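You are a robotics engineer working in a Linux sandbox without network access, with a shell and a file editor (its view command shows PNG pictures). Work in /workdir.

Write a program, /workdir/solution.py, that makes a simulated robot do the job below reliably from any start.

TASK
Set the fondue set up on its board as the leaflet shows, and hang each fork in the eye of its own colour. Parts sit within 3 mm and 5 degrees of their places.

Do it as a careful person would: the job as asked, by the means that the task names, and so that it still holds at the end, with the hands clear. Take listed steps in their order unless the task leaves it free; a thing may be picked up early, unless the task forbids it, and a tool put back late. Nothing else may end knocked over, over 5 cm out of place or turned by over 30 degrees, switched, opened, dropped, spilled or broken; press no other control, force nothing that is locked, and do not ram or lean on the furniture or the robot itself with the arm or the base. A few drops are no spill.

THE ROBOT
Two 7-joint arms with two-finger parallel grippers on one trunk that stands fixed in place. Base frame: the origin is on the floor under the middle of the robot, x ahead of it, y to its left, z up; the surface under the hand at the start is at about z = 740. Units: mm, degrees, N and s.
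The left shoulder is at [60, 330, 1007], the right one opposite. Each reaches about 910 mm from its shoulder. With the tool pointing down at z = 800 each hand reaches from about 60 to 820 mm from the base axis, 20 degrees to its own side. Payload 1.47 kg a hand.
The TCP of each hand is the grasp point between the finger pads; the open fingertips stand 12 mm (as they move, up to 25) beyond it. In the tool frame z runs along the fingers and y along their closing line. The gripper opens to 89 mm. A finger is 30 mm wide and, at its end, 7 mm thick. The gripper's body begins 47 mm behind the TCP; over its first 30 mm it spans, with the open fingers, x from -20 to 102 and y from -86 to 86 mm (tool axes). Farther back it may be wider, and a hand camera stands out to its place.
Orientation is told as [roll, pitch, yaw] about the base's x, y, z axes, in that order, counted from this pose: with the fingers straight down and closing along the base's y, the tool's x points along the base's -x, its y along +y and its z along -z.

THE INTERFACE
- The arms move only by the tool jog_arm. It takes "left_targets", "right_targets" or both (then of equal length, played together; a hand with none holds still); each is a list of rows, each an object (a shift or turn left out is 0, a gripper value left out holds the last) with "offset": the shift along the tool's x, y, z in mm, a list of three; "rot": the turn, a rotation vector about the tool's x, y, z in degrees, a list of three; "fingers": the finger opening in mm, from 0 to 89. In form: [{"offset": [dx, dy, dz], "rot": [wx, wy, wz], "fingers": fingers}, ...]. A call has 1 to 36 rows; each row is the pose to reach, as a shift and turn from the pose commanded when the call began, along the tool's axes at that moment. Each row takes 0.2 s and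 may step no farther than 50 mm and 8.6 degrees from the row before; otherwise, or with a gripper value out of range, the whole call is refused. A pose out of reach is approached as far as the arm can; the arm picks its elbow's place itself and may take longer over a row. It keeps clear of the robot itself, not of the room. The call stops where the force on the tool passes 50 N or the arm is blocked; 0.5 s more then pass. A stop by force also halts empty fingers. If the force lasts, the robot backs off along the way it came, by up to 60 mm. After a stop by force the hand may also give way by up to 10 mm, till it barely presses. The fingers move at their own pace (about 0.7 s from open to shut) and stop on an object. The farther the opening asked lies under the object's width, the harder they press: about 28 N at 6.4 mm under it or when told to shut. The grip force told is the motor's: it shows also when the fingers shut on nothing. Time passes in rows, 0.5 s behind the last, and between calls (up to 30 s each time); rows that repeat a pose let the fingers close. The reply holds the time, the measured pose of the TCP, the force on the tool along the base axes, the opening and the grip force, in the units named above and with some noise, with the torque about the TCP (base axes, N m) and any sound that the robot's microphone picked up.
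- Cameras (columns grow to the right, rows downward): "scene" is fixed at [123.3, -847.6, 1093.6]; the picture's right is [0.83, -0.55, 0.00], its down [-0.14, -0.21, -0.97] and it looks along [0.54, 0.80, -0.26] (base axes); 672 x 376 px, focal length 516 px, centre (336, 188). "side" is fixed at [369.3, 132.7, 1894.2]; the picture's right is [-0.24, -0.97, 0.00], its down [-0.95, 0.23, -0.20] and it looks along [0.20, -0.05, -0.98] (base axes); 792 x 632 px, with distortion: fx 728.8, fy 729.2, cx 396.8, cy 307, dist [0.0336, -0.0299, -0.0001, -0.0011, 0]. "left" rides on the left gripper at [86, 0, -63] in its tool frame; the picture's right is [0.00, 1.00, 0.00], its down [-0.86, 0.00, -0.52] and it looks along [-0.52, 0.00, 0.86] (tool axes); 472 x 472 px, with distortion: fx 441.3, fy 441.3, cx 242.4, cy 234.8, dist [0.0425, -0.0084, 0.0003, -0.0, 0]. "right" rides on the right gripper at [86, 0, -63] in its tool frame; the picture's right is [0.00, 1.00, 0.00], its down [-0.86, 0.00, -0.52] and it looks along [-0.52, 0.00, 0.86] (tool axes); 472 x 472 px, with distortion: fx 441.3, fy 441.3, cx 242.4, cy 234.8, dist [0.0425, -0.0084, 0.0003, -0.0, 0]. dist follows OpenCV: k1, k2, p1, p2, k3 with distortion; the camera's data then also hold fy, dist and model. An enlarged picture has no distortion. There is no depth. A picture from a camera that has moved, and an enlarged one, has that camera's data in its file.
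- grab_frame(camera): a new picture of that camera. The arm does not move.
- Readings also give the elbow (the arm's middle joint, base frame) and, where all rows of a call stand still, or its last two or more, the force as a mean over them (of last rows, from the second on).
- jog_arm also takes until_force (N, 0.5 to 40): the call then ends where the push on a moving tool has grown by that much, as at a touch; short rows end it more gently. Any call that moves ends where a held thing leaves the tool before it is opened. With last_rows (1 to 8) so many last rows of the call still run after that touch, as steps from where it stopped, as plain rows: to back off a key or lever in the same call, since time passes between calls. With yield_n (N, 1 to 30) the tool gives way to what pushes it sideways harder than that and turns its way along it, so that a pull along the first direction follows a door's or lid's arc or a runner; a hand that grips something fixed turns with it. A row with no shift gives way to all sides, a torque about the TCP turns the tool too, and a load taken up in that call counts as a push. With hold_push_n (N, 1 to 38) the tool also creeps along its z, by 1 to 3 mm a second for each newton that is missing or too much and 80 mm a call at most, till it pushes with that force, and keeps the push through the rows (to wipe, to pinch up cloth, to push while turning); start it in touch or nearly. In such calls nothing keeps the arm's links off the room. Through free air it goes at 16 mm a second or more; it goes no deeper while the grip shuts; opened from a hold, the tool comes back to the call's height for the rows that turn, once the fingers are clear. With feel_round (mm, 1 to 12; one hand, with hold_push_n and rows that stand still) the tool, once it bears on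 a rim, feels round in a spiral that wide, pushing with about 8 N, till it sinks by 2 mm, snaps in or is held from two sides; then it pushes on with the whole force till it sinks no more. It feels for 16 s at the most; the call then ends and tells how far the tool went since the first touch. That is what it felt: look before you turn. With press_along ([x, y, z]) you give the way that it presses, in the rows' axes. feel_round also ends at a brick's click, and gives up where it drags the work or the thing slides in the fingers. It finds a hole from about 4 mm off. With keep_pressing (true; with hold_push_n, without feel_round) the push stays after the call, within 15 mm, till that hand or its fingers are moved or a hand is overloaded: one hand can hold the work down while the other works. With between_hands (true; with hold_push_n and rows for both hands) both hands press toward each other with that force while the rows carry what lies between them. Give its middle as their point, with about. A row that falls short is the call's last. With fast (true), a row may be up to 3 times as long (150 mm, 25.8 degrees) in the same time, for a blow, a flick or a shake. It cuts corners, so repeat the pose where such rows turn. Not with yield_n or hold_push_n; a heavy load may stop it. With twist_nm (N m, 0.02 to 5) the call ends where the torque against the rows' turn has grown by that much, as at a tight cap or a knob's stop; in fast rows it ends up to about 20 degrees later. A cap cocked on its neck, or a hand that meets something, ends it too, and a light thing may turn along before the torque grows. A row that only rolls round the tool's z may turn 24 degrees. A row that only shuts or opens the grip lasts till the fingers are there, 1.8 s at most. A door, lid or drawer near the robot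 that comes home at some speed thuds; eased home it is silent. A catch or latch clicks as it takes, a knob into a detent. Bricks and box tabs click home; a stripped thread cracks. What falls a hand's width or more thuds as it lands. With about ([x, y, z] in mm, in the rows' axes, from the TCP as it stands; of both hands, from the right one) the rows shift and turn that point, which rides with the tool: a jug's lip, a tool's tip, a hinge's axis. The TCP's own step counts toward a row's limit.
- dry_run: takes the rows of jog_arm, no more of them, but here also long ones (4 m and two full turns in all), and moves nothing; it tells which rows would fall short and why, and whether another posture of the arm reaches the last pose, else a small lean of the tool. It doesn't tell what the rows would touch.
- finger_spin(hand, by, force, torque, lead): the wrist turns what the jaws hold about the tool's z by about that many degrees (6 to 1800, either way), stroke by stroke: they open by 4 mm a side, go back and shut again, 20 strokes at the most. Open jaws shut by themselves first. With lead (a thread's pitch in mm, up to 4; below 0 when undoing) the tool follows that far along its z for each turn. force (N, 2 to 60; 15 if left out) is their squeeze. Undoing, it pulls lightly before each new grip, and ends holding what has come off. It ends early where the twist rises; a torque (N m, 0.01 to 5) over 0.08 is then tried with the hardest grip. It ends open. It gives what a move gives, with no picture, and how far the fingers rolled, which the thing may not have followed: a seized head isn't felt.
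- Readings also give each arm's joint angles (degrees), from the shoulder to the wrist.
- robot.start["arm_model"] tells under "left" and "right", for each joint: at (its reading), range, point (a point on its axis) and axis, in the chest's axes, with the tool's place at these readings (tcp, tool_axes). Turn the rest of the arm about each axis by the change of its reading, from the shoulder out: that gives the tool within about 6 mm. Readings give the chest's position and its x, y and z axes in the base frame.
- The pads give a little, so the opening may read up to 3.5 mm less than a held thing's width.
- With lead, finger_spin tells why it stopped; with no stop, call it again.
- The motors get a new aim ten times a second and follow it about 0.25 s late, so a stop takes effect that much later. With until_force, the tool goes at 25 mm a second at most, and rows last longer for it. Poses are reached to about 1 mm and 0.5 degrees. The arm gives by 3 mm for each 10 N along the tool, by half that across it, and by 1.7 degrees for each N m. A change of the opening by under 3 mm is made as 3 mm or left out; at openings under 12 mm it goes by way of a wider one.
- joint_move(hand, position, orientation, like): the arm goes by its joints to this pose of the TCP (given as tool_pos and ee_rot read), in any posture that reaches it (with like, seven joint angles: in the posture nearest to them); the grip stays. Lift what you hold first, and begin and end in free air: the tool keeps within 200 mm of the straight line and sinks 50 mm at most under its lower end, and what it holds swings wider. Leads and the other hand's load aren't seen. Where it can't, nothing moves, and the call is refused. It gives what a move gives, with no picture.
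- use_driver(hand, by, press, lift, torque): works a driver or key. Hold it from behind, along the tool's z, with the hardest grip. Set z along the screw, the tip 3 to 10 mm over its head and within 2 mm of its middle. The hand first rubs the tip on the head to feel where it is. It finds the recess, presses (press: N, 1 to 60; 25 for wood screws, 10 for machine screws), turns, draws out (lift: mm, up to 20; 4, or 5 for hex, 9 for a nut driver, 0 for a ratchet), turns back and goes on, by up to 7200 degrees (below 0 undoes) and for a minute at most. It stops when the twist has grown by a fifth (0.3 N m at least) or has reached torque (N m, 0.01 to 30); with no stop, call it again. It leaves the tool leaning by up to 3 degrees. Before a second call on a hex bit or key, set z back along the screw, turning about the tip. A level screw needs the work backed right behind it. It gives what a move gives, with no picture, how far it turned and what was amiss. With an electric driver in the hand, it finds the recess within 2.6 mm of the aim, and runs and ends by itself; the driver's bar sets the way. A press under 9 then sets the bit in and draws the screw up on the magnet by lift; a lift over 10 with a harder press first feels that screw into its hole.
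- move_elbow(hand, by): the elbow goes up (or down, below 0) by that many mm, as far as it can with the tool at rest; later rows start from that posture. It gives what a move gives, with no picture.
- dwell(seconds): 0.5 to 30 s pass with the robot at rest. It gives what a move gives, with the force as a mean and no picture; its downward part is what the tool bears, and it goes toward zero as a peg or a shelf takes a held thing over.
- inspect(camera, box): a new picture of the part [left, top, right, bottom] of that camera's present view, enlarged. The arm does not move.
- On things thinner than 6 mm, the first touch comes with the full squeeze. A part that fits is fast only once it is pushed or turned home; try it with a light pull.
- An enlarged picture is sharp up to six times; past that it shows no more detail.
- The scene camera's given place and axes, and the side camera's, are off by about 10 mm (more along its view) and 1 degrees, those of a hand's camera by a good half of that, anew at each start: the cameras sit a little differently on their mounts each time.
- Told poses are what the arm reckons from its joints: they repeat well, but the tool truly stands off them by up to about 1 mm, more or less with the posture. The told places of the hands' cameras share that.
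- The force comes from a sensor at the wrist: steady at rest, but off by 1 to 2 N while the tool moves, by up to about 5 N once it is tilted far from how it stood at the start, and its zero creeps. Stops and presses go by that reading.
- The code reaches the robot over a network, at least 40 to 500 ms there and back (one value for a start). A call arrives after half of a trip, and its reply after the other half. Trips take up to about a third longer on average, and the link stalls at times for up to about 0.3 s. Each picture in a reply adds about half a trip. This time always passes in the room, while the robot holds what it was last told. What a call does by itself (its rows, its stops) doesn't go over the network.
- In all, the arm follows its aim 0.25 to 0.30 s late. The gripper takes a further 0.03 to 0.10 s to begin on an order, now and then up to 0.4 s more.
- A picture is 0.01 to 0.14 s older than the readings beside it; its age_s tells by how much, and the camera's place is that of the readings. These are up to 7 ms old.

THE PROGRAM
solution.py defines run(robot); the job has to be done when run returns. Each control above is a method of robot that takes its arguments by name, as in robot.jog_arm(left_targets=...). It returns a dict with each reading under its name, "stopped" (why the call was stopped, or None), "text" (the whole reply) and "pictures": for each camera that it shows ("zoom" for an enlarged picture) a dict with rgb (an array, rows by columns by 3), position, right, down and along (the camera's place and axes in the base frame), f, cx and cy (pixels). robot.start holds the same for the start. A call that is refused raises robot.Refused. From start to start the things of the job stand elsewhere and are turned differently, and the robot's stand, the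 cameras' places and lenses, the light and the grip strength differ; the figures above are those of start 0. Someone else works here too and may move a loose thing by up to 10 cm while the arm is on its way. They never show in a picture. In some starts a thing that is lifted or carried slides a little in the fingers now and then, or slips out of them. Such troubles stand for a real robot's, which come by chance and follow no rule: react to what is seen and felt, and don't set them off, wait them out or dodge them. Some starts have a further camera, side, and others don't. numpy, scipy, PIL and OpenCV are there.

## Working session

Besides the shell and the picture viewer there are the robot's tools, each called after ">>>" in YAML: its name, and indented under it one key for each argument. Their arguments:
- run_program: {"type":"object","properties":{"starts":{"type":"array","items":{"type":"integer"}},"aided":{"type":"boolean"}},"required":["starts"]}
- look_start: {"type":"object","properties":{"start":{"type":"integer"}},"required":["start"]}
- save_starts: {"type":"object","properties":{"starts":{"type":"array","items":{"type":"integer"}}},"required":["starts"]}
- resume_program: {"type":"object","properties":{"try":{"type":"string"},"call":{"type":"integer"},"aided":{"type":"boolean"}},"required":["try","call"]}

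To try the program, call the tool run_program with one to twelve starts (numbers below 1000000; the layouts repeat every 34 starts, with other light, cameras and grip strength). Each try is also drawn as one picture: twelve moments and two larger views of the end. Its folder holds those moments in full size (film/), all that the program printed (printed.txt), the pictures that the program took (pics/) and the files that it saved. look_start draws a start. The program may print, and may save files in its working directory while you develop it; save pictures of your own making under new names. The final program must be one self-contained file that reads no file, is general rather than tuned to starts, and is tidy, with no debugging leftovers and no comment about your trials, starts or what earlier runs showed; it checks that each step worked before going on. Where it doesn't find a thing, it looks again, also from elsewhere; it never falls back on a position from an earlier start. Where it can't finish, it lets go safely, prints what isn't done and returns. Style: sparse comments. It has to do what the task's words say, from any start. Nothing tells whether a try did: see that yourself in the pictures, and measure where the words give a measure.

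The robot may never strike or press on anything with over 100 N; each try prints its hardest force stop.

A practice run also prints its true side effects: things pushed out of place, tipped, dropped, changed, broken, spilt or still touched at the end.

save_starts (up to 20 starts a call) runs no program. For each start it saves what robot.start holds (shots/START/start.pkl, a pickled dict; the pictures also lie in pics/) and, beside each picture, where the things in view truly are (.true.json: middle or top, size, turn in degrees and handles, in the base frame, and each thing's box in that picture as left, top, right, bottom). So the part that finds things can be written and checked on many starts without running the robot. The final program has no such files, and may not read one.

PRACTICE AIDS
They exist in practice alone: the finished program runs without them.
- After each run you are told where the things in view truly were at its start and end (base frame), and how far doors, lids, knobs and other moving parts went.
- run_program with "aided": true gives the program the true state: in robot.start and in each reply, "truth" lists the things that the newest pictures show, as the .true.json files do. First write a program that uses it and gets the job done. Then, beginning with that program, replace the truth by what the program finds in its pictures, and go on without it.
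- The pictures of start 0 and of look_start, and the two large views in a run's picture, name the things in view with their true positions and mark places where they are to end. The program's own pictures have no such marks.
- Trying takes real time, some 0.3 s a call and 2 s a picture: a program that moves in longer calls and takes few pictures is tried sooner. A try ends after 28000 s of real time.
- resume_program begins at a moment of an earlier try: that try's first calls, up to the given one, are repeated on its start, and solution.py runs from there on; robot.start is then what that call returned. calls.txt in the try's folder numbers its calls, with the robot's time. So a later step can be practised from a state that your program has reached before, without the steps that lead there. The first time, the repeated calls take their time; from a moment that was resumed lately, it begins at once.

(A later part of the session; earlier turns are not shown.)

```bash
cd /workdir && cat src/c_vision.py
```

```text
# ---------------------------------------------------------------- vision

CAMERA = shift(86, 0, -63) @ turn("y", -31.11) @ turn("z", 90)
UNSEEN = 0.3  # the score of an edge point that a picture does not show


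def ramp(values, zero, one):
    return np.clip((values - zero) / (one - zero), 0, 1)


def sample(image, pixels, mode=cv2.INTER_LINEAR):
    flat = np.float32(pixels).reshape(-1, 2)
    padded = np.resize(flat, (-(-len(flat) // 512) * 512 or 512, 2)).reshape(-1, 512, 2)
    values = cv2.remap(image, padded, None, mode, borderMode=cv2.BORDER_REPLICATE)
    return values.reshape(-1, *image.shape[2:])[:len(flat)].reshape(*pixels.shape[:-1], *image.shape[2:])


def circle(radius, z, count, x=0.0, y=0.0):
    angles = 2 * np.pi * (np.arange(count) + 0.5) / count
    return np.c_[x + radius * np.cos(angles), y + radius * np.sin(angles), np.full(count, z)]


def segment(a, b, count):
    return np.array(a) + np.subtract(b, a) * ((np.arange(count) + 0.5) / count)[:, None]


def flanks(core, along, radius, eye):
    """The two outlines of a round rod with these points and directions of its core."""
    across = np.cross(along, eye - core)
    share = radius / np.maximum(length(across), radius)[:, None]
    front = core + radius * share * np.cross(unit(across), along)
    return [front + side * radius * np.sqrt(1 - share ** 2) * unit(across) for side in (1, -1)]


@dataclass
class Shape:
    """What a thing looks like, in its own frame."""

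    rims: list = field(default_factory=list)  # (radius, z, x, y) of circles about z
    lines: list = field(default_factory=list)  # (from, to)
    tubes: list = field(default_factory=list)  # (inner, outer, low, high, x, y) of solids that hide things
    walls: list = field(default_factory=list)  # (radius, from, to) of cylinders, which are seen in profile
    paint: list = field(default_factory=list)  # (colour, points); the first patch is centred, and leads a search
    reach: float = 0.0  # how far out the features lie that show its turn; 0 if it is round
    period: float = 360.0
    contrast: float = 1.0  # the share of its edges that can be expected to show

    @cached_property
    def bare(self):
        """The same without the table round it."""
        return replace(self, paint=[patch for patch in self.paint if patch[0] != "table"])

    def joined(self, other, pose):
        """The edges of this shape with those of another that stands upright at the pose."""
        def at(middle):
            return apply(pose, [(*(middle or (0, 0)), 0)])[0, :2]

        up = pose[2, 3]
        return Shape(
            self.rims + [(radius, z + up, *at(middle)) for radius, z, *middle in other.rims],
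            self.lines + [apply(pose, line) for line in other.lines],
            self.tubes + [(a, b, low + up, high + up, *at(middle)) for a, b, low, high, *middle in other.tubes],
            self.walls + [(radius, *apply(pose, ends)) for radius, *ends in other.walls],
            reach=self.reach)

    def hides(self, points, eye):
        behind = np.zeros(len(points), bool)
        rays = eye - points
        rise = np.where(np.abs(rays[:, 2]) < 1e-6, 1e-6, rays[:, 2])
        for inner, outer, low, high, *middle in self.tubes:
            ends = np.clip((np.array([[low + 0.3], [high - 0.3]]) - points[:, 2]) / rise, 0, 1)
            near, far = ends.min(0), ends.max(0)
            start, step = points[:, :2] - (middle or (0, 0)), rays[:, :2]
            closest = np.clip(-(start * step).sum(1) / ((step ** 2).sum(1) + 1e-9), near, far)
            radii = [length(start + step * share[:, None]) for share in (closest, near, far)]
            behind |= (far > near) & (radii[0] < outer - 0.15) & (np.maximum(radii[1], radii[2]) > inner + 0.15)
        return behind

    def outline(self, eye, spacing):
        """Points on the edges that are seen from the eye, and the edges' directions there."""
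        lines, points, tangents = list(self.lines), [], []
        for radius, z, *middle in self.rims:
            count = int(np.clip(2 * np.pi * radius / spacing, 12, 120))
            points.append(circle(radius, z, count, *middle))
            tangents.append(np.cross((0, 0, 1), circle(1, 0, count)))
        for radius, *ends in self.walls:
            lines += flanks(np.array(ends), unit(np.subtract(*ends)), radius, eye)
        for a, b in lines:
            way = np.subtract(b, a)
            seen = length(np.cross(way, unit(eye - a)))
            points.append(segment(a, b, int(np.clip(seen / spacing, 1, 30))))
            tangents.append(np.tile(unit(way), (len(points[-1]), 1)))
        points, tangents = np.vstack(points), np.vstack(tangents)
        visible = ~self.hides(points, eye)
        return points[visible], tangents[visible]


@dataclass
class Balls:
    """An arm, as something that is in the way of a camera."""

    balls: np.ndarray

    def hides(self, points, eye):
        return (segment_gaps(self.balls[:, None, :3], points, eye) < self.balls[:, 3:]).any(0)


@dataclass
class Backdrop:
    """Points on edges behind a thing; what is in line with them cannot be told from them."""

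    points: np.ndarray

    def hides(self, points, eye):
        return (unit(points - eye) @ unit(self.points - eye).T).max(1) > np.cos(0.006)


def hidden(points, camera, others):
    """Which points the others, each a (shape, pose), hide from the camera."""
    masks = [other.hides(apply(inverse(pose), points), (inverse(pose) @ camera)[:3, 3]) for other, pose in others]
    return np.any(masks + [np.zeros(len(points), bool)], 0)


class View:
    """One picture of a hand's camera."""

    def __init__(self, picture, hand):
        axes = Rotation.from_matrix(np.transpose([picture[key] for key in ("right", "down", "along")]))
        self.hand, self.gap = hand, hand.gap
        self.tool = frame(hand.pose[:3, 3], axes.as_matrix() @ CAMERA[:3, :3].T)
        self.focus, self.centre = picture["f"], np.float32([picture["cx"], picture["cy"]]) - 0.5
        self.distortion = picture.get("dist", (0, 0))[:2]
        self.rgb = np.float32(picture["rgb"]) / 255
        self.size = np.float32(self.rgb.shape[1::-1])
        self.lab = cv2.GaussianBlur(cv2.cvtColor(self.rgb, cv2.COLOR_RGB2Lab), (0, 0), 0.8)
        self.maps = {}

    @property
    def camera(self):
        return self.tool @ CAMERA @ self.hand.mount

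    def pixels(self, points):
        """Pixels of points in the camera's frame."""
        flat = points[..., :2] / np.maximum(points[..., 2:], 1)
        square = np.minimum(flat[..., :1] ** 2 + flat[..., 1:] ** 2, 1)
        return flat * (self.focus * (1 + square * (self.distortion[0] + self.distortion[1] * square))) + self.centre

    def project(self, points):
        return self.pixels(apply(inverse(self.camera), points))

    def ground(self, pixels, z):
        rays = np.c_[(pixels - self.centre) / self.focus, np.ones(len(pixels))] @ self.camera[:3, :3].T
        return self.camera[:3, 3] + rays * (z - self.camera[2, 3]) / np.minimum(rays[:, 2:], -0.4)

    @property
    def middle(self):
        """The spot of the table in the middle of the picture."""
        return frame(self.ground(self.size[None] / 2, TABLE)[0])

    def grain(self, pose):
        """Millimetres to a pixel at this pose."""
        return length(pose[:3, 3] - self.camera[:3, 3]) / self.focus

    @property
    def finger_depth(self):
        key = self.hand.mount.tobytes()
        if key not in self.maps:
            self.maps[key] = self.cast_fingers(CAMERA @ self.hand.mount)
        return self.maps[key]

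    def cast_fingers(self, mount):
        grid = np.stack(np.meshgrid(*[np.arange(0, n, 2.0) for n in self.size]), -1)
        rays = np.dstack([(grid - self.centre) / self.focus, np.ones(grid.shape[:2])]) @ mount[:3, :3].T
        tip, half, depth = fingertip(self.gap), self.gap / 2, np.full(grid.shape[:2], 1e4, np.float32)
        for side, (thick, end) in itertools.product((1, -1), ((9, tip + 1), (15, tip - 12), (30, tip - 36))):
            corners = np.array([(-16, side * (half - 0.3), -50), (16.5, side * (half + thick), end)])
            hits = (corners[:, None, None] - mount[:3, 3]) / (rays + 1e-9)
            enter, leave = hits.min(0).max(-1), hits.max(0).min(-1)
            depth = np.where((enter < leave) & (enter < depth), np.float32(enter), depth)
        return cv2.erode(depth, np.ones((3, 3)))

    def shows(self, points, pixels):
        inside = (np.minimum(pixels, self.size - 1 - pixels).min(-1) > 3) & (points[..., 2] > 20)
        return inside & (points[..., 2] < sample(self.finger_depth, pixels / 2, cv2.INTER_NEAREST) + 1)

    @cached_property
    def colours(self):
        rgb = cv2.GaussianBlur(self.rgb, (0, 0), 1) * self.hand.balance
        hue, purity, value = cv2.split(cv2.cvtColor(rgb, cv2.COLOR_RGB2HSV))
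        value = value / np.percentile(value[:len(value) * 3 // 5], 60)

        def tint(middle, width, least, most=1.0):
            near = ramp(np.abs(wrap(hue - middle)), 1.4 * width, 0.8 * width) * ramp(value, 0.15, 0.3)
            return near * ramp(purity, least - 0.12, least + 0.05) * ramp(purity, most + 0.13, most)

        maps = {"red": tint(3, 12, 0.52), "yellow": tint(54, 10, 0.68), "green": tint(118, 24, 0.45),
                "blue": tint(216, 24, 0.3), "purple": tint(290, 35, 0.28), "wood": tint(28, 20, 0.33),
                "pale": tint(52, 15, 0.26, 0.55) * ramp(value, 0.5, 0.8), "table": tint(102, 32, 0.16, 0.4),
                "paper": ramp(purity, 0.3, 0.18) * ramp(value, 0.7, 0.95), "dark": ramp(value, 0.62, 0.42),
                "white": ramp(purity, 0.23, 0.16) * ramp(value, 0.85, 1.15)}
        maps["paper"] *= 1 - maps["table"]
        return {name: np.uint8(255 * values) for name, values in maps.items()}

    def edge_field(self, blur):
        """Edge directions as doubled angles, weighed by contrast."""
        if blur not in self.maps:
            if blur:
                self.maps[blur] = cv2.GaussianBlur(self.edge_field(0), (0, 0), blur) * float(np.hypot(1, blur / 1.8))
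            else:
                gx, gy = (cv2.Sobel(self.lab, -1, i, 1 - i, scale=1 / 8) for i in (1, 0))
                power = (gx * gx + gy * gy).sum(-1, keepdims=True) + 2.0 ** 2
                self.maps[0] = np.dstack([(gx * gx - gy * gy).sum(-1), 2 * (gx * gy).sum(-1)]) / power
        return self.maps[blur]

    def facing(self, shape, pose, spacing):
        """The shape's edge points that face this camera, in the shape's frame."""
        return shape.outline((inverse(pose) @ self.camera)[:3, 3], spacing * self.grain(pose))

    def outline(self, shape, pose, others=(), spacing=4.0):
        """The shape's edge points that this picture shows."""
        points, tangents = self.facing(shape, pose, spacing)
        seen = apply(inverse(self.camera) @ pose, points)
        keep = self.shows(seen, self.pixels(seen)) & ~hidden(apply(pose, points), self.camera, others)
        return points[keep], tangents[keep], keep.sum() / max(len(keep), 1)

    def normals(self, relative, points, tangents):
        seen = apply(relative, points)
        pixels = self.pixels(seen)
        along = unit(self.pixels(seen + 0.2 * tangents @ np.swapaxes(relative[..., :3, :3], -1, -2)) - pixels)
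        return seen, pixels, along[..., ::-1] * np.float32((-1, 1))

    def edge_score(self, poses, points, tangents, step=0.0):
        """For each pose: how well the points lie on edges of their own direction, within about the step."""
        if not len(points):
            return np.zeros(len(poses))
        seen, pixels, normal = self.normals(np.float32(inverse(self.camera) @ poses), points, tangents)
        values = sample(self.edge_field(round(0.5 * step / self.grain(poses[len(poses) // 2]))), pixels)
        x, y = normal[..., 0], normal[..., 1]
        agree = np.minimum(values[..., 0] * (x * x - y * y) + values[..., 1] * 2 * x * y, 1)
        return np.where(self.shows(seen, pixels), agree, UNSEEN).mean(-1)

    def evidence(self, shape, pose, others=(), step=0.25, par=UNSEEN):
        """How many edge points bear out the pose, less those that gainsay it; what it hides counts nothing."""
        points, tangents, _ = self.outline(shape, pose, others)
        return len(points) * (self.edge_score(pose[None], points, tangents, step)[0] - par)

    def paint_scores(self, poses, paint):
        """For each pose and patch of paint: how many of its points have the colour, and how many are shown."""
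        relative, hits, counts = np.float32(inverse(self.camera) @ poses), [], []
        for colour, points in paint:
            seen = np.float32(apply(relative, points))
            pixels = self.pixels(seen)
            shown = self.shows(seen, pixels)
            values = sample(self.colours[colour.split()[-1]], pixels) / np.float32(255)
            hits.append(((1 - values if colour.startswith("not") else values) * shown).mean(-1))
            counts.append(shown.mean(-1))
        return np.array(hits), np.array(counts)

    def edge_points(self, relative, points, tangents, window):
        """Where the nearest strong edges cross the points' normals: pixels, normals and weights."""
        _, pixels, normal = self.normals(relative, points, tangents)
        steps = np.arange(-window - 1, window + 1.01, 0.5)
        profiles = sample(self.lab, pixels[:, None] + normal[:, None] * steps[:, None], cv2.INTER_CUBIC)
        slope, steps = length(profiles[:, 2:] - profiles[:, :-2]), steps[2:-2]
        before, here, after = slope[:, :-2], slope[:, 1:-1], slope[:, 2:]
        merit = np.sqrt(here) * ((here >= after) & (here > before)) * np.exp(-(steps / window) ** 2 * 1.5)
        pick = np.arange(len(points)), merit.argmax(1)
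        bend = np.minimum(before[pick] - 2 * here[pick] + after[pick], -1e-6)
        moves = steps[pick[1]] + np.clip(0.25 * (before[pick] - after[pick]) / bend, -0.5, 0.5)
        return pixels + normal * moves[:, None], normal, (merit[pick] > 0) * ramp(here[pick], 1, 6)


def paint_score(views, poses, shape):
    hits, counts = np.sum([view.paint_scores(poses, shape.paint) for view in views], 0)
    return (hits / np.maximum(counts, 0.6)).mean(0)


def adjust(views, shape, arrange, spread, others=(), windows=(4, 2.5, 1.5)):
    """Fits numbers to the edges. arrange(numbers) gives the shape's pose and a correction of the camera."""
    numbers, spread = np.zeros(len(spread)), np.maximum(spread, 1e-4)
    for window in windows:
        pose, correction = arrange(numbers)
        matches = []
        for view in views:
            points, tangents, _ = view.outline(shape, pose, others)
            if len(points):
                relative = inverse(view.camera @ correction) @ pose
                matches.append((view, points, *view.edge_points(relative, points, tangents, window)))
        if not matches:
            break

        def misses(trial):
            pose, correction = arrange(trial)
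            return np.concatenate([((view.pixels(apply(inverse(view.camera @ correction) @ pose, points)) - goal)
                                    * normal).sum(1) for view, points, goal, normal, _ in matches])

        weights = np.concatenate([match[-1] for match in matches])
        for _ in range(4):
            miss = misses(numbers)
            slopes = np.transpose([misses(numbers + 0.01 * axis) - miss for axis in np.eye(len(spread))]) / 0.01
            trust = 0.2 * weights / (1 + (miss / (0.3 * window)) ** 2)
            normal_matrix = slopes.T @ (slopes * trust[:, None]) + np.diag(spread ** -2.0)
            numbers = numbers - np.linalg.solve(normal_matrix, slopes.T @ (trust * miss) + numbers / spread ** 2)
    return numbers


@dataclass
class Sighting:
    pose: np.ndarray
    edges: float
    paint: float
    share: float

    @property
    def quality(self):
        return (self.edges + self.paint) / 2 * min(1, 0.4 + self.share)


def swings(pivot, pose, sixes):
    """The pose moved by each of the sixes, in the pivot's frame."""
    return pivot @ nudge(sixes) @ inverse(pivot) @ pose


def refine(views, shape, pose, spread, pivot, others=()):
    six = adjust(views, shape, lambda six: (swings(pivot, pose, six), np.eye(4)), spread, others)
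    return swings(pivot, pose, six)


def judge(view, shape, pose, others=()):
    points, tangents, share = view.outline(shape, pose, others)
    edges = view.edge_score(pose[None], points, tangents)[0] / shape.contrast
    if not shape.paint:
        return Sighting(pose, edges, 1.0, share)
    hits, counts = view.paint_scores(pose[None], shape.paint)
    return Sighting(pose, edges, hits.sum() / max(counts.sum(), 0.5), share)


def track(view, shape, pose, span, spread, pivot=None, others=(), lever=None):
    """The best pose within the span of the given one, fitted as freely as the spread allows."""
    pivot = shift(*pose[:3, 3]) if pivot is None else pivot
    span = np.array(span, float)
    scale = np.r_[1, 1, 1, np.full(3, np.radians(1) * (lever or shape.reach or 1))]
    step = max(1.2 * view.grain(pose), (np.prod((2 * span * scale)[span > 0]) / 2500) ** (1 / max(1, (span > 0).sum())))
    while span.any():
        points, tangents, _ = view.outline(shape, pose, others)
        thin = max(1, len(points) // 90)
        counts = np.ceil(span * scale / step).astype(int)
        sixes = np.array(list(itertools.product(*[np.linspace(-s, s, 2 * n + 1) for s, n in zip(span, counts)])))
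        poses = swings(pivot, pose, sixes)
        scores = view.edge_score(poses, points[::thin], tangents[::thin], step)
        if shape.paint:
            scores = scores + 0.5 * paint_score([view], poses, shape)
        pose = poses[(scores - 0.03 * length(sixes / np.maximum(span, 1e-6))).argmax()]
        span, step = (span > 0) * 1.5 * step / scale * (step > 2.5 * view.grain(pose)), step / 3
    return judge(view, shape, refine([view], shape, pose, spread, pivot, others), others)


def level(shape, distance, angle, rise=0.0):
    return np.array([distance, distance, rise, 0, 0, angle if shape.reach else 0])


def search(view, shape, rest, count, taken=()):
    """Sightings of the shape anywhere outside the taken prisms; rest is how it would lie at x = y = 0."""
    height = apply(rest, shape.paint[0][1])[:, 2].mean()
    corners = view.ground(np.array([(0, 0), (0, 1), (1, 0), (1, 1)]) * view.size, height)[:, :2]
    low, high = corners.min(0), corners.max(0)
    step = max(2.0, np.sqrt(np.prod(high - low)) / 170)
    grid = np.stack(np.meshgrid(*[np.arange(a, b, step) for a, b in zip(low, high)]), -1).reshape(-1, 2)
    grid = grid[room_gaps(np.c_[grid, np.full(len(grid), rest[2, 3] + 5)], 0, taken) > 3]
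    places = np.tile(np.eye(4), (len(grid), 1, 1))
    places[:, :2, 3] = grid
    places = places[view.paint_scores(places @ rest, shape.paint[:1])[0][0] > 0.3]
    if not len(places):
        return []
    places = places[::len(places) // 6000 + 1]
    turns = np.array([turn("z", yaw) @ rest for yaw in np.arange(0, shape.period if shape.reach else 1, 12)])
    poses = (places[:, None] @ turns).reshape(-1, 4, 4)
    scores = np.concatenate([paint_score([view], poses[i:i + 8000], shape) for i in range(0, len(poses), 8000)])
    best = np.argsort(-scores)[:4000]
    points, tangents = shape.outline(apply(inverse(rest), [(0, 0, TABLE + 2000)])[0], 3.0)
    thin = max(1, len(points) // 60)
    poses = poses[best]
    scores = scores[best] + 0.7 * view.edge_score(poses, points[::thin], tangents[::thin], step)
    sightings = []
    while len(sightings) < count and scores.max() > 0.5:
        pose = poses[scores.argmax()]
        sightings.append(track(view, shape, pose, level(shape, 6, 8), level(shape, 5, 5)))
        alike = np.abs(poses[:, :3, :3] - pose[:3, :3]).max((1, 2)) < 0.7
        scores[(length(poses[:, :2, 3] - pose[:2, 3]) < 18) & alike] = 0
    return sightings


def locate(views, shape, pose, centre, rise, others):
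    """Fits a pose to views from several sides, free in all ways; rise is how far up the first view's ray it may be."""
    random, pivot = np.random.default_rng(0), shift(z=centre)
    ray = (views[0].camera - pose @ pivot)[:3, 3]
    poses = np.tile(pose, (9000, 1, 1))
    poses[:, :3, 3] += np.outer(rise * (random.exponential(size=len(poses)) - 0.3), ray / ray[2])
    for step, swing in ((7, 24), (5, 12), (3, 6), (1.5, 3)):
        sixes = random.normal(size=(len(poses), 6)) * np.repeat((step, swing), 3) * random.random((len(poses), 1))
        poses = poses @ pivot @ nudge(sixes) @ inverse(pivot)
        scores = 0.7 * paint_score(views, poses, shape) - np.maximum(0, TABLE + 3 - (poses @ pivot)[:, 2, 3]) / 20
        for view in views:
            points, tangents = view.facing(shape, pose, 5)
            thin = max(1, len(points) // 45)
            scores += view.edge_score(poses, points[::thin], tangents[::thin], step) / len(views)
        poses = np.repeat(poses[np.argsort(-scores)[:20]], 150, 0)
        pose = poses[0]
    return refine(views, shape, pose, (3, 3, 3, 3, 3, 3), pose @ pivot, others)


def agreement(views, shape, pose, others=()):
    """How well all the pictures together bear out the shape at this pose."""
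    outlines = [(view, *view.outline(shape, pose, others)) for view in views]
    shown = [(view.edge_score(pose[None], points, tangents, 3)[0], len(points), share)
             for view, points, tangents, share in outlines if share > 0.3]
    if not shown:
        return Sighting(pose, 0.0, 0.0, 0.0)
    edges, weights, shares = np.transpose(shown)
    paint = paint_score(views, pose[None], shape)[0]
    return Sighting(pose, np.average(edges, weights=weights) / shape.contrast, paint, shares.sum())


def best_painted(views, shape, pose, stages, least_x=0.0):
    """The level pose near this one whose paint agrees best, and how well; a stage is (spans, steps) in x, y and yaw."""
    for spans, steps in stages:
        grid = itertools.product(*[np.arange(-span, span + 1, step) for span, step in zip(spans, steps)])
        poses = swings(pose, pose, np.array([(x, y, 0, 0, 0, yaw) for x, y, yaw in grid], float))
        poses[:, 0, 3] = np.maximum(poses[:, 0, 3], least_x)
        scores = np.concatenate([paint_score(views, poses[i:i + 8000], shape) for i in range(0, len(poses), 8000)])
        pose = poses[scores.argmax()]
    return pose, scores.max()


def viewpoint(target, attitude, distance):
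    """The pose of a tool with this attitude that has the target in plain view of its camera."""
    return frame(target, attitude[:3, :3]) @ frame(-apply(CAMERA, [(0, -0.1 * distance, distance)])[0])


def white_balance(view):
    """Gains that give the table, which fills most of the view, its usual green."""
    middle = np.median(view.rgb[:280].reshape(-1, 3), 0)
    return np.float32(np.clip(np.array([0.86, 1, 0.72]) * middle[1] / middle, 0.8, 1.25))


def table_edge(views):
    """The x of the nearest line that lies mostly on the table."""
    lines = np.array([shift(x, 0, TABLE) for x in range(200, 480, 4)])
    paint = [("table", segment((0, -500, 0), (0, 500, 0), 50))]
    hits, counts = np.sum([view.paint_scores(lines, paint) for view in views], 0)[:, 0]
    return lines[np.argmax(hits > 0.5 * counts + 0.05), 0, 3]


def calibrate(views, shape, poses, guess):
    """The correction of the camera's mount and the shape's pose that agree with all views; also the misfit."""
    spread = np.array([8, 8, 8, 0.8, 0.8, 0.8, 20, 20, 3])
    points = [view.outline(shape, pose, spacing=12)[0] for view, pose in zip(views, poses)]
    goals = [view.project(apply(pose, own)) for view, pose, own in zip(views, poses, points)]

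    def arrange(numbers):
        return guess @ standing(numbers[6], numbers[7], 0, numbers[8]), nudge(numbers[:6])

    def misses(numbers):
        pose, correction = arrange(numbers)
        return np.concatenate([view.pixels(apply(inverse(view.camera @ correction) @ pose, own)) - goal
                               for view, own, goal in zip(views, points, goals)]).ravel()

    rough = least_squares(lambda x: np.r_[0.1 * misses(x), x / spread], np.zeros(9), diff_step=1e-3).x
    fine = adjust(views, shape, lambda x: arrange(rough + x), spread, windows=(4, 3, 2, 1.5, 1.5))
    return (*arrange(rough + fine), np.sqrt(np.mean(misses(rough) ** 2)))


def squint(views, distance):
    """A turn of the camera about what it sees at this distance that centres it between the open fingers."""
    asides = []
    for view in map(copy, views):
        view.maps = {view.hand.mount.tobytes(): np.full_like(view.finger_depth, 1e4)}
        pose = track(view, FINGERTIPS, view.tool, (4, 4, 4, 0, 0, 0), (4, 4, 4, 0, 0, 0)).pose
        asides.append((inverse(view.tool) @ pose)[1, 3])
    return shift(z=distance) @ turn("y", np.degrees(np.median(asides) / (distance - 130))) @ shift(z=-distance)
```

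```bash
cd /workdir && cat src/d_shapes.py src/e_things.py
```

```text
# ---------------------------------------------------------------- the set

def spot(angle, radius, x=0.0):
    return x + radius * np.cos(np.radians(angle)), radius * np.sin(np.radians(angle))


def discs(z, *radii, count=8, at=(0, 0)):
    return np.vstack([circle(radius, z, count, *at) for radius in radii])


def upright(radius, low, high):
    return radius, (0, 0, low), (0, 0, high)


def polygon(corners):
    return list(zip(corners, np.roll(corners, 1, 0)))


FINGERTIPS = Shape(lines=[np.multiply(line, (1, side, 1)) for side in (1, -1) for line in (
    [(-10, 44.5, 9.9), (12.5, 44.5, 9.9)], [(12.6, 48, 12.4), (12.6, 52.5, 12.4)],
    [(-12.6, 44.5, 7.9), (-13.5, 44.5, -2.1)])])

# The board's frame lies on the table under the fork tree; x points away from the stove, y to the back.
STOVE_X = -162.0
BOARD_TOP = 20.0
SOCKETS = [spot(angle, 62, STOVE_X) for angle in (90, 210, 330)]
EYES = {colour: spot(60 * i, 36) for i, colour in enumerate(("red", "yellow", "green", "blue", "white", "purple"))}
EYE_TOP = 145.0
LUGS = [spot(angle, 62) for angle in (90, 210, 330)]
RACK = 21.0  # the height of the forks' axes as they are laid out

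BOARD = Shape(
    rims=[(34.3, 25, STOVE_X, 0), (30, 26, STOVE_X, 0)]
    + [(radius, 38, *at) for at in SOCKETS for radius in (11, 7.3)]
    + [(radius, EYE_TOP, *at) for at in EYES.values() for radius in (11.1, 5.2)],
    lines=polygon([(55, 85, 19), (55, -85, 19), (-255, -85, 19), (-255, 85, 19)]),
    tubes=[(0, 11, 20, 38, *at) for at in SOCKETS] + [(0, 11, 131, EYE_TOP, *at) for at in EYES.values()]
    + [(0, 26, 133, 143), (0, 6, 20, 133)],
    paint=[("dark", discs(EYE_TOP, 6, count=5))]
    + [(colour, discs(EYE_TOP, 8, count=5, at=at)) for colour, at in EYES.items()],
    reach=60)
BOARD_EDGES = replace(BOARD, paint=[])
EYE_RIMS = Backdrop(np.vstack([circle(11.1, EYE_TOP, 48, *at) for at in EYES.values()]))
BOWL = Shape(
    rims=[(29, 26), (26, 26), (29, 1)], tubes=[(25, 29, 0, 26), (0, 29, 0, 3)], walls=[upright(29, 1, 25)],
    paint=[("not table", discs(24, 6, 24)), ("wood", discs(24, 8, 20)), ("table", discs(8, 38, count=12))])
TIN = Shape(
    rims=[(23.5, 32), (20.4, 32), (23.5, 1)], tubes=[(0, 23.5, 0, 32)], walls=[upright(23.5, 1, 31)],
    paint=[("not table", discs(31, 6, 18)), ("blue", discs(28, 4, 12)), ("table", discs(10, 34, count=12))])
COVER = Shape(
    rims=[(28, 14), (13.7, 14), (29, 0.2)], tubes=[(13, 28.6, 0, 14)], walls=[upright(29, 1, 13)],
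    paint=[("not table", discs(14, 17, 26)), ("wood", discs(14, 16.5, 26)), ("not wood", discs(7, 4)),
           ("table", discs(5, 37, count=12))])
SNUFFER = Shape(
    rims=[(18.2, 9), (18.9, 6), (6.1, 24), (7.9, 22), (12, 1.4)], walls=[upright(7.9, 10, 22), upright(12, 1.5, 5.5)],
    tubes=[(0, 18.7, 5.8, 8.8), (0, 7.8, 8, 22.3), (0, 11.9, 1.3, 6.5)],
    paint=[("dark", discs(20, 2, 6)), ("not table", discs(8, 14)), ("table", discs(3, 27, count=12))])
LEG = Shape(
    rims=[(2.5, 80), (4, 78.3), (4, 70), (5.8, 70), (5.9, 1.2)], tubes=[(0, 5.8, 0, 70), (0, 3.9, 70, 78.3)],
    walls=[upright(5.9, 3, 69), upright(4, 71, 78)], paint=[("dark", np.vstack([discs(z, 4.7) for z in (15, 40, 66)]))])
LEG_LYING = replace(LEG, reach=60, paint=[
    ("dark", segment((0, 0, 30), (0, 0, 40), 3)), ("dark", segment((0, 0, 0), (0, 0, 68), 8)),
    ("not dark", np.vstack([segment((0, y, -10), (0, y, 80), 5) for y in (14, -14)] + [(0, 0, -9), (0, 0, 86)]))])
PIN = Shape(rims=[(2.5, 80)], walls=[upright(4, 71, 78)])
LEG_IN_BLOCK = Shape(
    rims=[(4, 78.3), (5.8, 70), (6.1, 20)], tubes=LEG.tubes, walls=[upright(5.9, 22, 69)],
    paint=[("dark", discs(45, 3)), ("dark", discs(27, 3)), ("not dark", discs(80, 1, count=4)),
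           ("not dark", discs(45, 13, count=12)), ("pale", discs(21, 15, count=12))])
RING = Shape(
    rims=[(54, 8), (54, 0), (43.9, 8), (42, 6), (42, 0)]
    + [(radius, z, *at) for at in LUGS for radius in (11.5, 4.9) for z in (0, 8)],
    tubes=[(44, 53.8, 0, 8.4), (42.2, 53.8, -0.4, 6.2)] + [(5.1, 11.3, -0.4, 8.4, *at) for at in LUGS],
    paint=[("dark", discs(8, 48, count=16)), ("dark", np.vstack([discs(8, 8, count=5, at=at) for at in LUGS])),
           ("not dark", discs(6, 30, 64, count=12))],
    reach=62, period=120, contrast=0.9)
SLAT_TOP = np.vstack([segment((-60, y, 0), (60, y, 0), 12) for y in (13, -13)])
SLAT = Shape(paint=[("pale", SLAT_TOP), ("not table", SLAT_TOP), ("not pale", SLAT_TOP * (1.25, 2, 1)),
                    ("not pale", np.array([(x, y, 0) for x in (66, -66) for y in (10, 0, -10)]))])
HANDLE = np.linspace((10.25, 70, 0, 50.2), (11.55, 124, 0, 56.8), 10)  # (radius, x, y, z) along the pot's handle
POT = Shape(
    rims=[(66.1, 66), (61.7, 65.5), (60, 19.5)],
    tubes=[(0, 59.3, 21, 65.5), (61.9, 65, 62, 66)] + [(0, r - 1.5, z - 6, z + 8, x, 0) for r, x, _, z in HANDLE[:-1]],
    walls=[((a[0] + b[0]) / 2, a[1:], b[1:]) for a, b in zip(HANDLE[::3], HANDLE[3::3])],
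    paint=[("not table", discs(66, 25, 56)), ("table", discs(40, 88, count=12)),
           ("red", np.vstack([HANDLE[1:-1, 1:] + (0, y, 4) for y in (4, -4)]))],
    reach=100)
GUARD = Shape(
    rims=[(68.1, 11.2), (39.5, 26), (36, 26)], tubes=[(36.3, 39.3, 10, 26), (36.3, 67.8, 10, 12)],
    paint=[("not table", discs(12, 46, 62)), ("table", discs(2, 78, count=12)), ("not wood", discs(12, 54))])


def octagon(width, z):
    return circle(width / 2 / np.cos(np.pi / 8), z, 8)


# A fork's frame lies in the middle of its handle; z points to the handle's end, the tines stand apart along y.
FORK_END = Shape(lines=polygon(octagon(10.25, 35)) + polygon(octagon(13.1, 33)))
FORK_BODY = Shape(
    lines=polygon(octagon(13.1, -33)) + list(zip(octagon(13.1, 33), octagon(13.1, -33)))
    + [((0, side * 3.3, -129), (0, side * 3, -150)) for side in (1, -1)],
    tubes=[(0, 6.6, -33.3, 33.3), (0, 5.2, -35, 35), (0, 7.4, 32.4, 34)], walls=[upright(1.8, -124, -35)])


def fork_shape(colour):
    return Shape(
        lines=FORK_END.lines + FORK_BODY.lines, tubes=FORK_BODY.tubes[:2], walls=FORK_BODY.walls,
        paint=[(colour, segment((0, 0, -7), (0, 0, 7), 3)), (colour, segment((0, 0, -34), (0, 0, 34), 6)),
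               (f"not {colour}", np.vstack([segment((0, y, -36), (0, y, 36), 4) for y in (14, -14)]))],
        reach=70)


# The rack under one fork, as (ends, radius, height): its plate, the bar under the handle, the comb.
RACK_PARTS = [([(0, 0, 10), (0, 0, -90)], 22, 6), ([(0, 8, 1), (0, -8, 1)], 16, 14.5),
              ([(0, 16, -93), (0, -16, -93)], 6, 23)]
SHAFT = Shape(walls=[upright(1.8, -110, -37)])
LEAFLET_LEAN = np.tan(np.radians(30))
LEAFLET = Shape(paint=[
    ("table", segment((-14, -200, 0), (-14, 200, 0), 16)),
    ("paper", segment((5, -205, 7), (5, 205, 7), 16)),
    ("paper", np.vstack([segment((0, y, 0), (100 * LEAFLET_LEAN, y, 100), 5) for y in (204, -204)])),
    ("table", np.vstack([segment((-10, y, 0), (30, y, 0), 4) for y in (235, -235)]))])


# ---------------------------------------------------------------- grips and things

LYING = turn("y", -90)


@dataclass(eq=False)
class Grip:
    cost: float
    pose: np.ndarray  # of the tool, in the thing's frame
    width: float  # between the pads
    opening: float  # that clears the thing

    def clears(self, pose):
        """Whether the fingers are above the table when the thing has this pose."""
        tips = [(x, 0, fingertip(self.width)) for x in (15, -15)]
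        return apply(pose @ self.pose, tips)[:, 2].min() > TABLE + 0.6


def pinch(bearing, tilt, low, top, width):
    """The tool's pose across a part's z axis; the pads bear on it between the heights low and top."""
    angle = np.radians(tilt)
    back = np.clip(0.4 * (top - low) / np.tan(max(angle, 0.01)), 7, 15 * np.cos(angle))
    return turn("z", bearing) @ shift(-back, 0, low) @ pointing(0, tilt) @ shift(15, 0, -fingertip(width))


def round_grips(low, top, width, opening, tilts):
    return [Grip(0.35 * tilt, pinch(bearing, tilt, low, top, width), width, opening)
            for bearing in range(-180, 180, 15) for tilt in tilts]


def ring_grips():
    depths = [(0, -9, 0), (4, -9, 12), (9, -9, 24), (8, 0.8, 0)]
    return [Grip(cost, turn("z", lug + angle) @ shift(46.2) @ pinch(bearing, tilt, low, 7, 15), 14.5, 27)
            for lug in (90, 210, 330) for angle in (45, 60, 75) for bearing in (90, -90) for cost, low, tilt in depths]


def pot_grips():
    """Grips on the rim. They cost more where the camera looks away from the pot, and on the side of the fork tree."""
    rim = shift(63.5, 0, 68) @ turn("y", 10)
    return [Grip(0.45 * abs(tilt - 12) + 0.03 * abs(angle) + 8 * (angle * bearing > 7200) + 7 * (angle < -30),
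                 turn("z", 180 + angle) @ rim @ pinch(bearing, tilt, -24 - tilt / 5, 0, 6), 7.5, 26)
            for angle in range(-135, 136, 15) for bearing in (90, -90) for tilt in (0, 15, 30)]


def end_grips(height, width, opening, depths, tilts):
    """Grips on a rod that lies with its x axis up; the camera looks along it, past its upper end."""
    return [Grip(abs(tilt - tilts[0]) + 2 * (depths[0] - depth),
                 shift(-depth, 0, height) @ pointing(180, tilt) @ shift(-15, 0, -fingertip(width)), width, opening)
            for tilt in tilts for depth in depths]


def cross_grips(heights, width, opening, depths):
    """Grips from above on a lying rod."""
    return [Grip(0.3 * tilt + 3 * i + 2 * (depths[0] - depth),
                 shift(z=height) @ inverse(LYING) @ pinch(bearing, tilt, -depth, 6, width), width, opening)
            for i, height in enumerate(heights) for depth in depths for bearing in (0, 180) for tilt in (0, 15, 30, 45)]


def lengthwise_grips():
    """Grips on the two ends of a lying leg, for when it has rolled against something or out of easy reach."""
    rises = [(tilt, back, back * np.tan(np.radians(tilt))) for tilt in (0, 8, 14, 20, 28, 38, 50, 58)
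             for back in range(0, 28, 3) if back < 30 * np.cos(np.radians(tilt)) - 1]
    return [Grip(6 + 0.1 * tilt + 0.6 * rise ** 2 + 0.3 * abs(back - 15) * (tilt < 10) + 8 * (back == 0),
                 shift(z=40) @ inverse(LYING) @ turn("z", side) @ shift(-back, 0, -5) @ pointing(0, tilt)
                 @ shift(15, 0, -fingertip(80)), 80, 89)
            for side in (90, -90) for tilt, back, rise in rises if rise < 6.2]


def waist_grips(height, width):
    """Grips on a round part that lies over; they close on its level diameter, about which it is then righted."""
    return [Grip(0.4 * abs(aside) + 1.5 * (8 - depth),
                 shift(z=height) @ pointing(bearing, tilt) @ shift(aside, 0, depth - fingertip(width)),
                 width, width + 16)
            for bearing in (0, 180) for tilt in range(-180, 180, 10) for depth in (8, 4) for aside in (0, 9, -9)]


def rests(shape, height=0.0, pose=np.eye(4)):
    """(pose at x = y = 0, looks) on the table and on the board."""
    return [(shift(z=TABLE + height) @ pose, shape), (shift(z=TABLE + BOARD_TOP + height) @ pose, shape.bare)]


def tipped_rests(shape, colour, radius, centre, heights):
    """The rests of a round part that lies over, from its centre's height at each lean. Its sides mirror the table."""
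    found = []
    for lean, height in heights.items():
        pose = turn("y", -lean) @ shift(z=-centre)
        inner, outer = (apply(inverse(pose), discs(0, r, count=12)) for r in (0.5 * radius, 1.3 * radius + 8))
        paint = [("not table", inner), (colour, inner), ("table", outer)]
        found += rests(replace(shape, paint=paint, reach=radius * (lean < 180), contrast=0.62), height, pose)
    return found


@dataclass
class Rod:
    """What more there is to a long thing, which is stood up in the hand if it lies."""

    tail: Shape  # tells one end from the other
    end_grips: list


@dataclass(eq=False)
class Kind:
    shape: Shape
    radius: float
    extent: tuple  # along its z axis
    centre: float  # the height on its axis about which it is sought
    engage: float  # how deep it goes into its place
    grips: list  # while it stands
    rests: list  # the ways in which it may lie; the first is how it is laid out
    lying_grips: list = ()  # families of grips in which it can be moved while it lies over
    weight: float = 0.5
    period: float = 0.0  # the turn that brings it into the same place again; 0 if any will do
    sure: float = 0.67  # edges that agree as well as this are its own
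    rod: Rod = None

    @property
    def hangs(self):
        return self.extent[0] < 0

    @property
    def sweep(self):
        return 126 if self.shape is POT else self.radius

    def depth(self, pose):
        """How far it reaches below its origin."""
        return self.radius * np.sin(np.radians(lean_of(pose))) - min(np.multiply(self.extent, pose[2, 2]))

    def unrolled(self, pose):
        """The pose in the turn about its own axis that the grips reckon with, if that turn does not show."""
        if self.period or lean_of(pose) < 8:
            return pose
        return unrolled(pose) if lean_of(pose) < 172 else pose @ turn("z", yaw_of(pose))

    def middle(self, pose):
        return apply(pose, [(30 * (self.shape is POT), 0, self.centre)])[0]

    def viewpoint(self, pose, tool):
        view = viewpoint(self.middle(pose), tool, 200 + self.sweep * 0.8)
        return at_height(view, max(view[2, 3], TABLE + 170, tool[2, 3] + 60))

    def axis(self, pose, count):
        return apply(pose, np.outer(np.linspace(*self.extent, count), (0, 0, 1)))

    def balls(self, pose):
        return np.c_[self.axis(pose, 7), np.full(7, self.radius + 8)]

    def prisms(self, pose, lower=0.0):
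        a, b = self.axis(pose, 2)
        top = max(a[2], b[2]) + self.radius * np.sin(np.radians(lean_of(pose))) - lower
        prisms = [rod(a, b, self.radius, top)]
        if self.shape is POT:
            prisms.append(rod(*apply(pose, [(75, 0, 58), (115, 0, 58)]), 12, top + lower))
        return prisms


@dataclass(eq=False)
class Thing:
    name: str
    kind: Kind
    place: np.ndarray  # in the board's frame
    pose: np.ndarray = None  # while it is loose and in sight
    looks: Shape = None  # as it lies there
    sits: np.ndarray = None  # in the board's frame, once it is in place
    holder: list = field(default_factory=list)
    misses: list = field(default_factory=list)  # (hand, pose of its grip) of the tries that came to nothing
    placings: int = 0

    def fits(self, pose, board):
        distance, angle = apart(turned_like(board @ self.place, pose, self.kind.period), pose)
        return distance < 2.6 and angle < (2.5 if self.placings < 3 else 4)

    def settle(self, pose, board):
        """Records that it sits in its place, if this pose is near enough to that."""
        if self.fits(pose, board):
            self.sits = inverse(board) @ pose
        return self.sits is not None


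def fondue_set(board):
    """The things in the leaflet's order; of like things, the far ones come first."""
    def far_first(at):
        return -apply(board, [(*at, 0)])[0, :2] @ (1, 0.5)

    def stove(z, yaw=0):
        return standing(STOVE_X, 0, z, yaw)

    def fork(shape):
        ends = end_grips(29.5, 12.5, 22, (10.8, 8, 5.3, 4), (60, 64, 56, 68, 52))
        grips = [replace(grip, pose=turn("z", yaw) @ grip.pose) for yaw in range(0, 360, 15) for grip in ends[::4]]
        shaft = [replace(grip, cost=grip.cost + 15) for grip in cross_grips((-60, -85, -110), 3.6, 14, (5.3, 4))]
        return Kind(shape, 6.5, (-150, 35), 0, 115, grips, rests(shape, RACK, LYING)[:1] + rests(shape, 6.5, LYING),
                    [cross_grips((-15, -28, 5, 22), 12.5, 22, (8, 5.3, 4)), shaft], sure=0.6, rod=Rod(SHAFT, ends))

    bowl = Kind(BOWL, 29, (0, 26), 18, 6, round_grips(9, 25, 57.5, 74, (0, 12, 24, 36)),
                rests(BOWL) + tipped_rests(BOWL, "wood", 29, 18, {90: 29, 180: 8}), [waist_grips(13, 57.5)])
    tin = Kind(TIN, 23.5, (0, 32), 22, 23, round_grips(24.5, 31.5, 46.5, 62, (0, 10, 20, 30)),
               rests(TIN) + tipped_rests(TIN, "not wood", 23.5, 22, {90: 23.5, 180: 10}), [waist_grips(16, 46.5)])
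    cover = Kind(COVER, 29, (0, 14), 10, 10, round_grips(2.5, 13, 57.5, 74, (0, 12, 24, 33)),
                 rests(COVER) + tipped_rests(COVER, "wood", 29, 10, {90: 29, 180: 4}), [waist_grips(5.5, 57.5)])
    snuffer = Kind(SNUFFER, 19, (0, 24), 11, 6, round_grips(12, 23, 15.5, 32, (0, 12, 24, 36, 46)),
                   rests(SNUFFER) + tipped_rests(SNUFFER, "not wood", 19, 11, {129: 13.1, 180: 13}),
                   [waist_grips(7.5, 37.5)])
    leg = Kind(LEG, 6, (0, 80), 35, 18, round_grips(46, 70, 11.5, 28, (12, 24, 36, 48, 57)),
               rests(LEG_IN_BLOCK, 5)[:1] + rests(LEG_LYING, 6, LYING @ shift(z=-35)) + rests(LEG),
               [cross_grips((35, 20, 55), 11.5, 28, (4.8, 3.5)), lengthwise_grips()],
               sure=0.48, rod=Rod(PIN, end_grips(62, 11.5, 28, (4.8, 3.5), (52, 48, 56, 60, 44))))
    ring = Kind(RING, 74, (0, 8), 6, 10, ring_grips(), rests(RING, 12)[:1] + rests(RING), weight=1, period=120)
    pot = Kind(POT, 66, (0, 69), 48, 10, pot_grips(), rests(POT), weight=4.5, period=360)
    guard = Kind(GUARD, 68, (0, 26), 18, 10, round_grips(13.5, 25, 78.5, 89, (0, 10, 20, 30)), rests(GUARD), weight=1)
    forks = {colour: fork(fork_shape(colour)) for colour in EYES}
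    return [Thing("burner bowl", bowl, stove(20)), Thing("fuel tin", tin, stove(24)),
            Thing("burner cover", cover, stove(46)), Thing("snuffer", snuffer, stove(54)),
            *[Thing(f"leg {i + 1}", leg, shift(*at, 20)) for i, at in enumerate(sorted(SOCKETS, key=far_first))],
            Thing("stove ring", ring, stove(90)), Thing("pot", pot, stove(90, -90)),
            Thing("splash guard", guard, stove(149)),
            *[Thing(f"{colour} fork", forks[colour], shift(*EYES[colour], EYE_TOP + 35))
              for colour in sorted(EYES, key=lambda colour: far_first(EYES[colour]))]]
```

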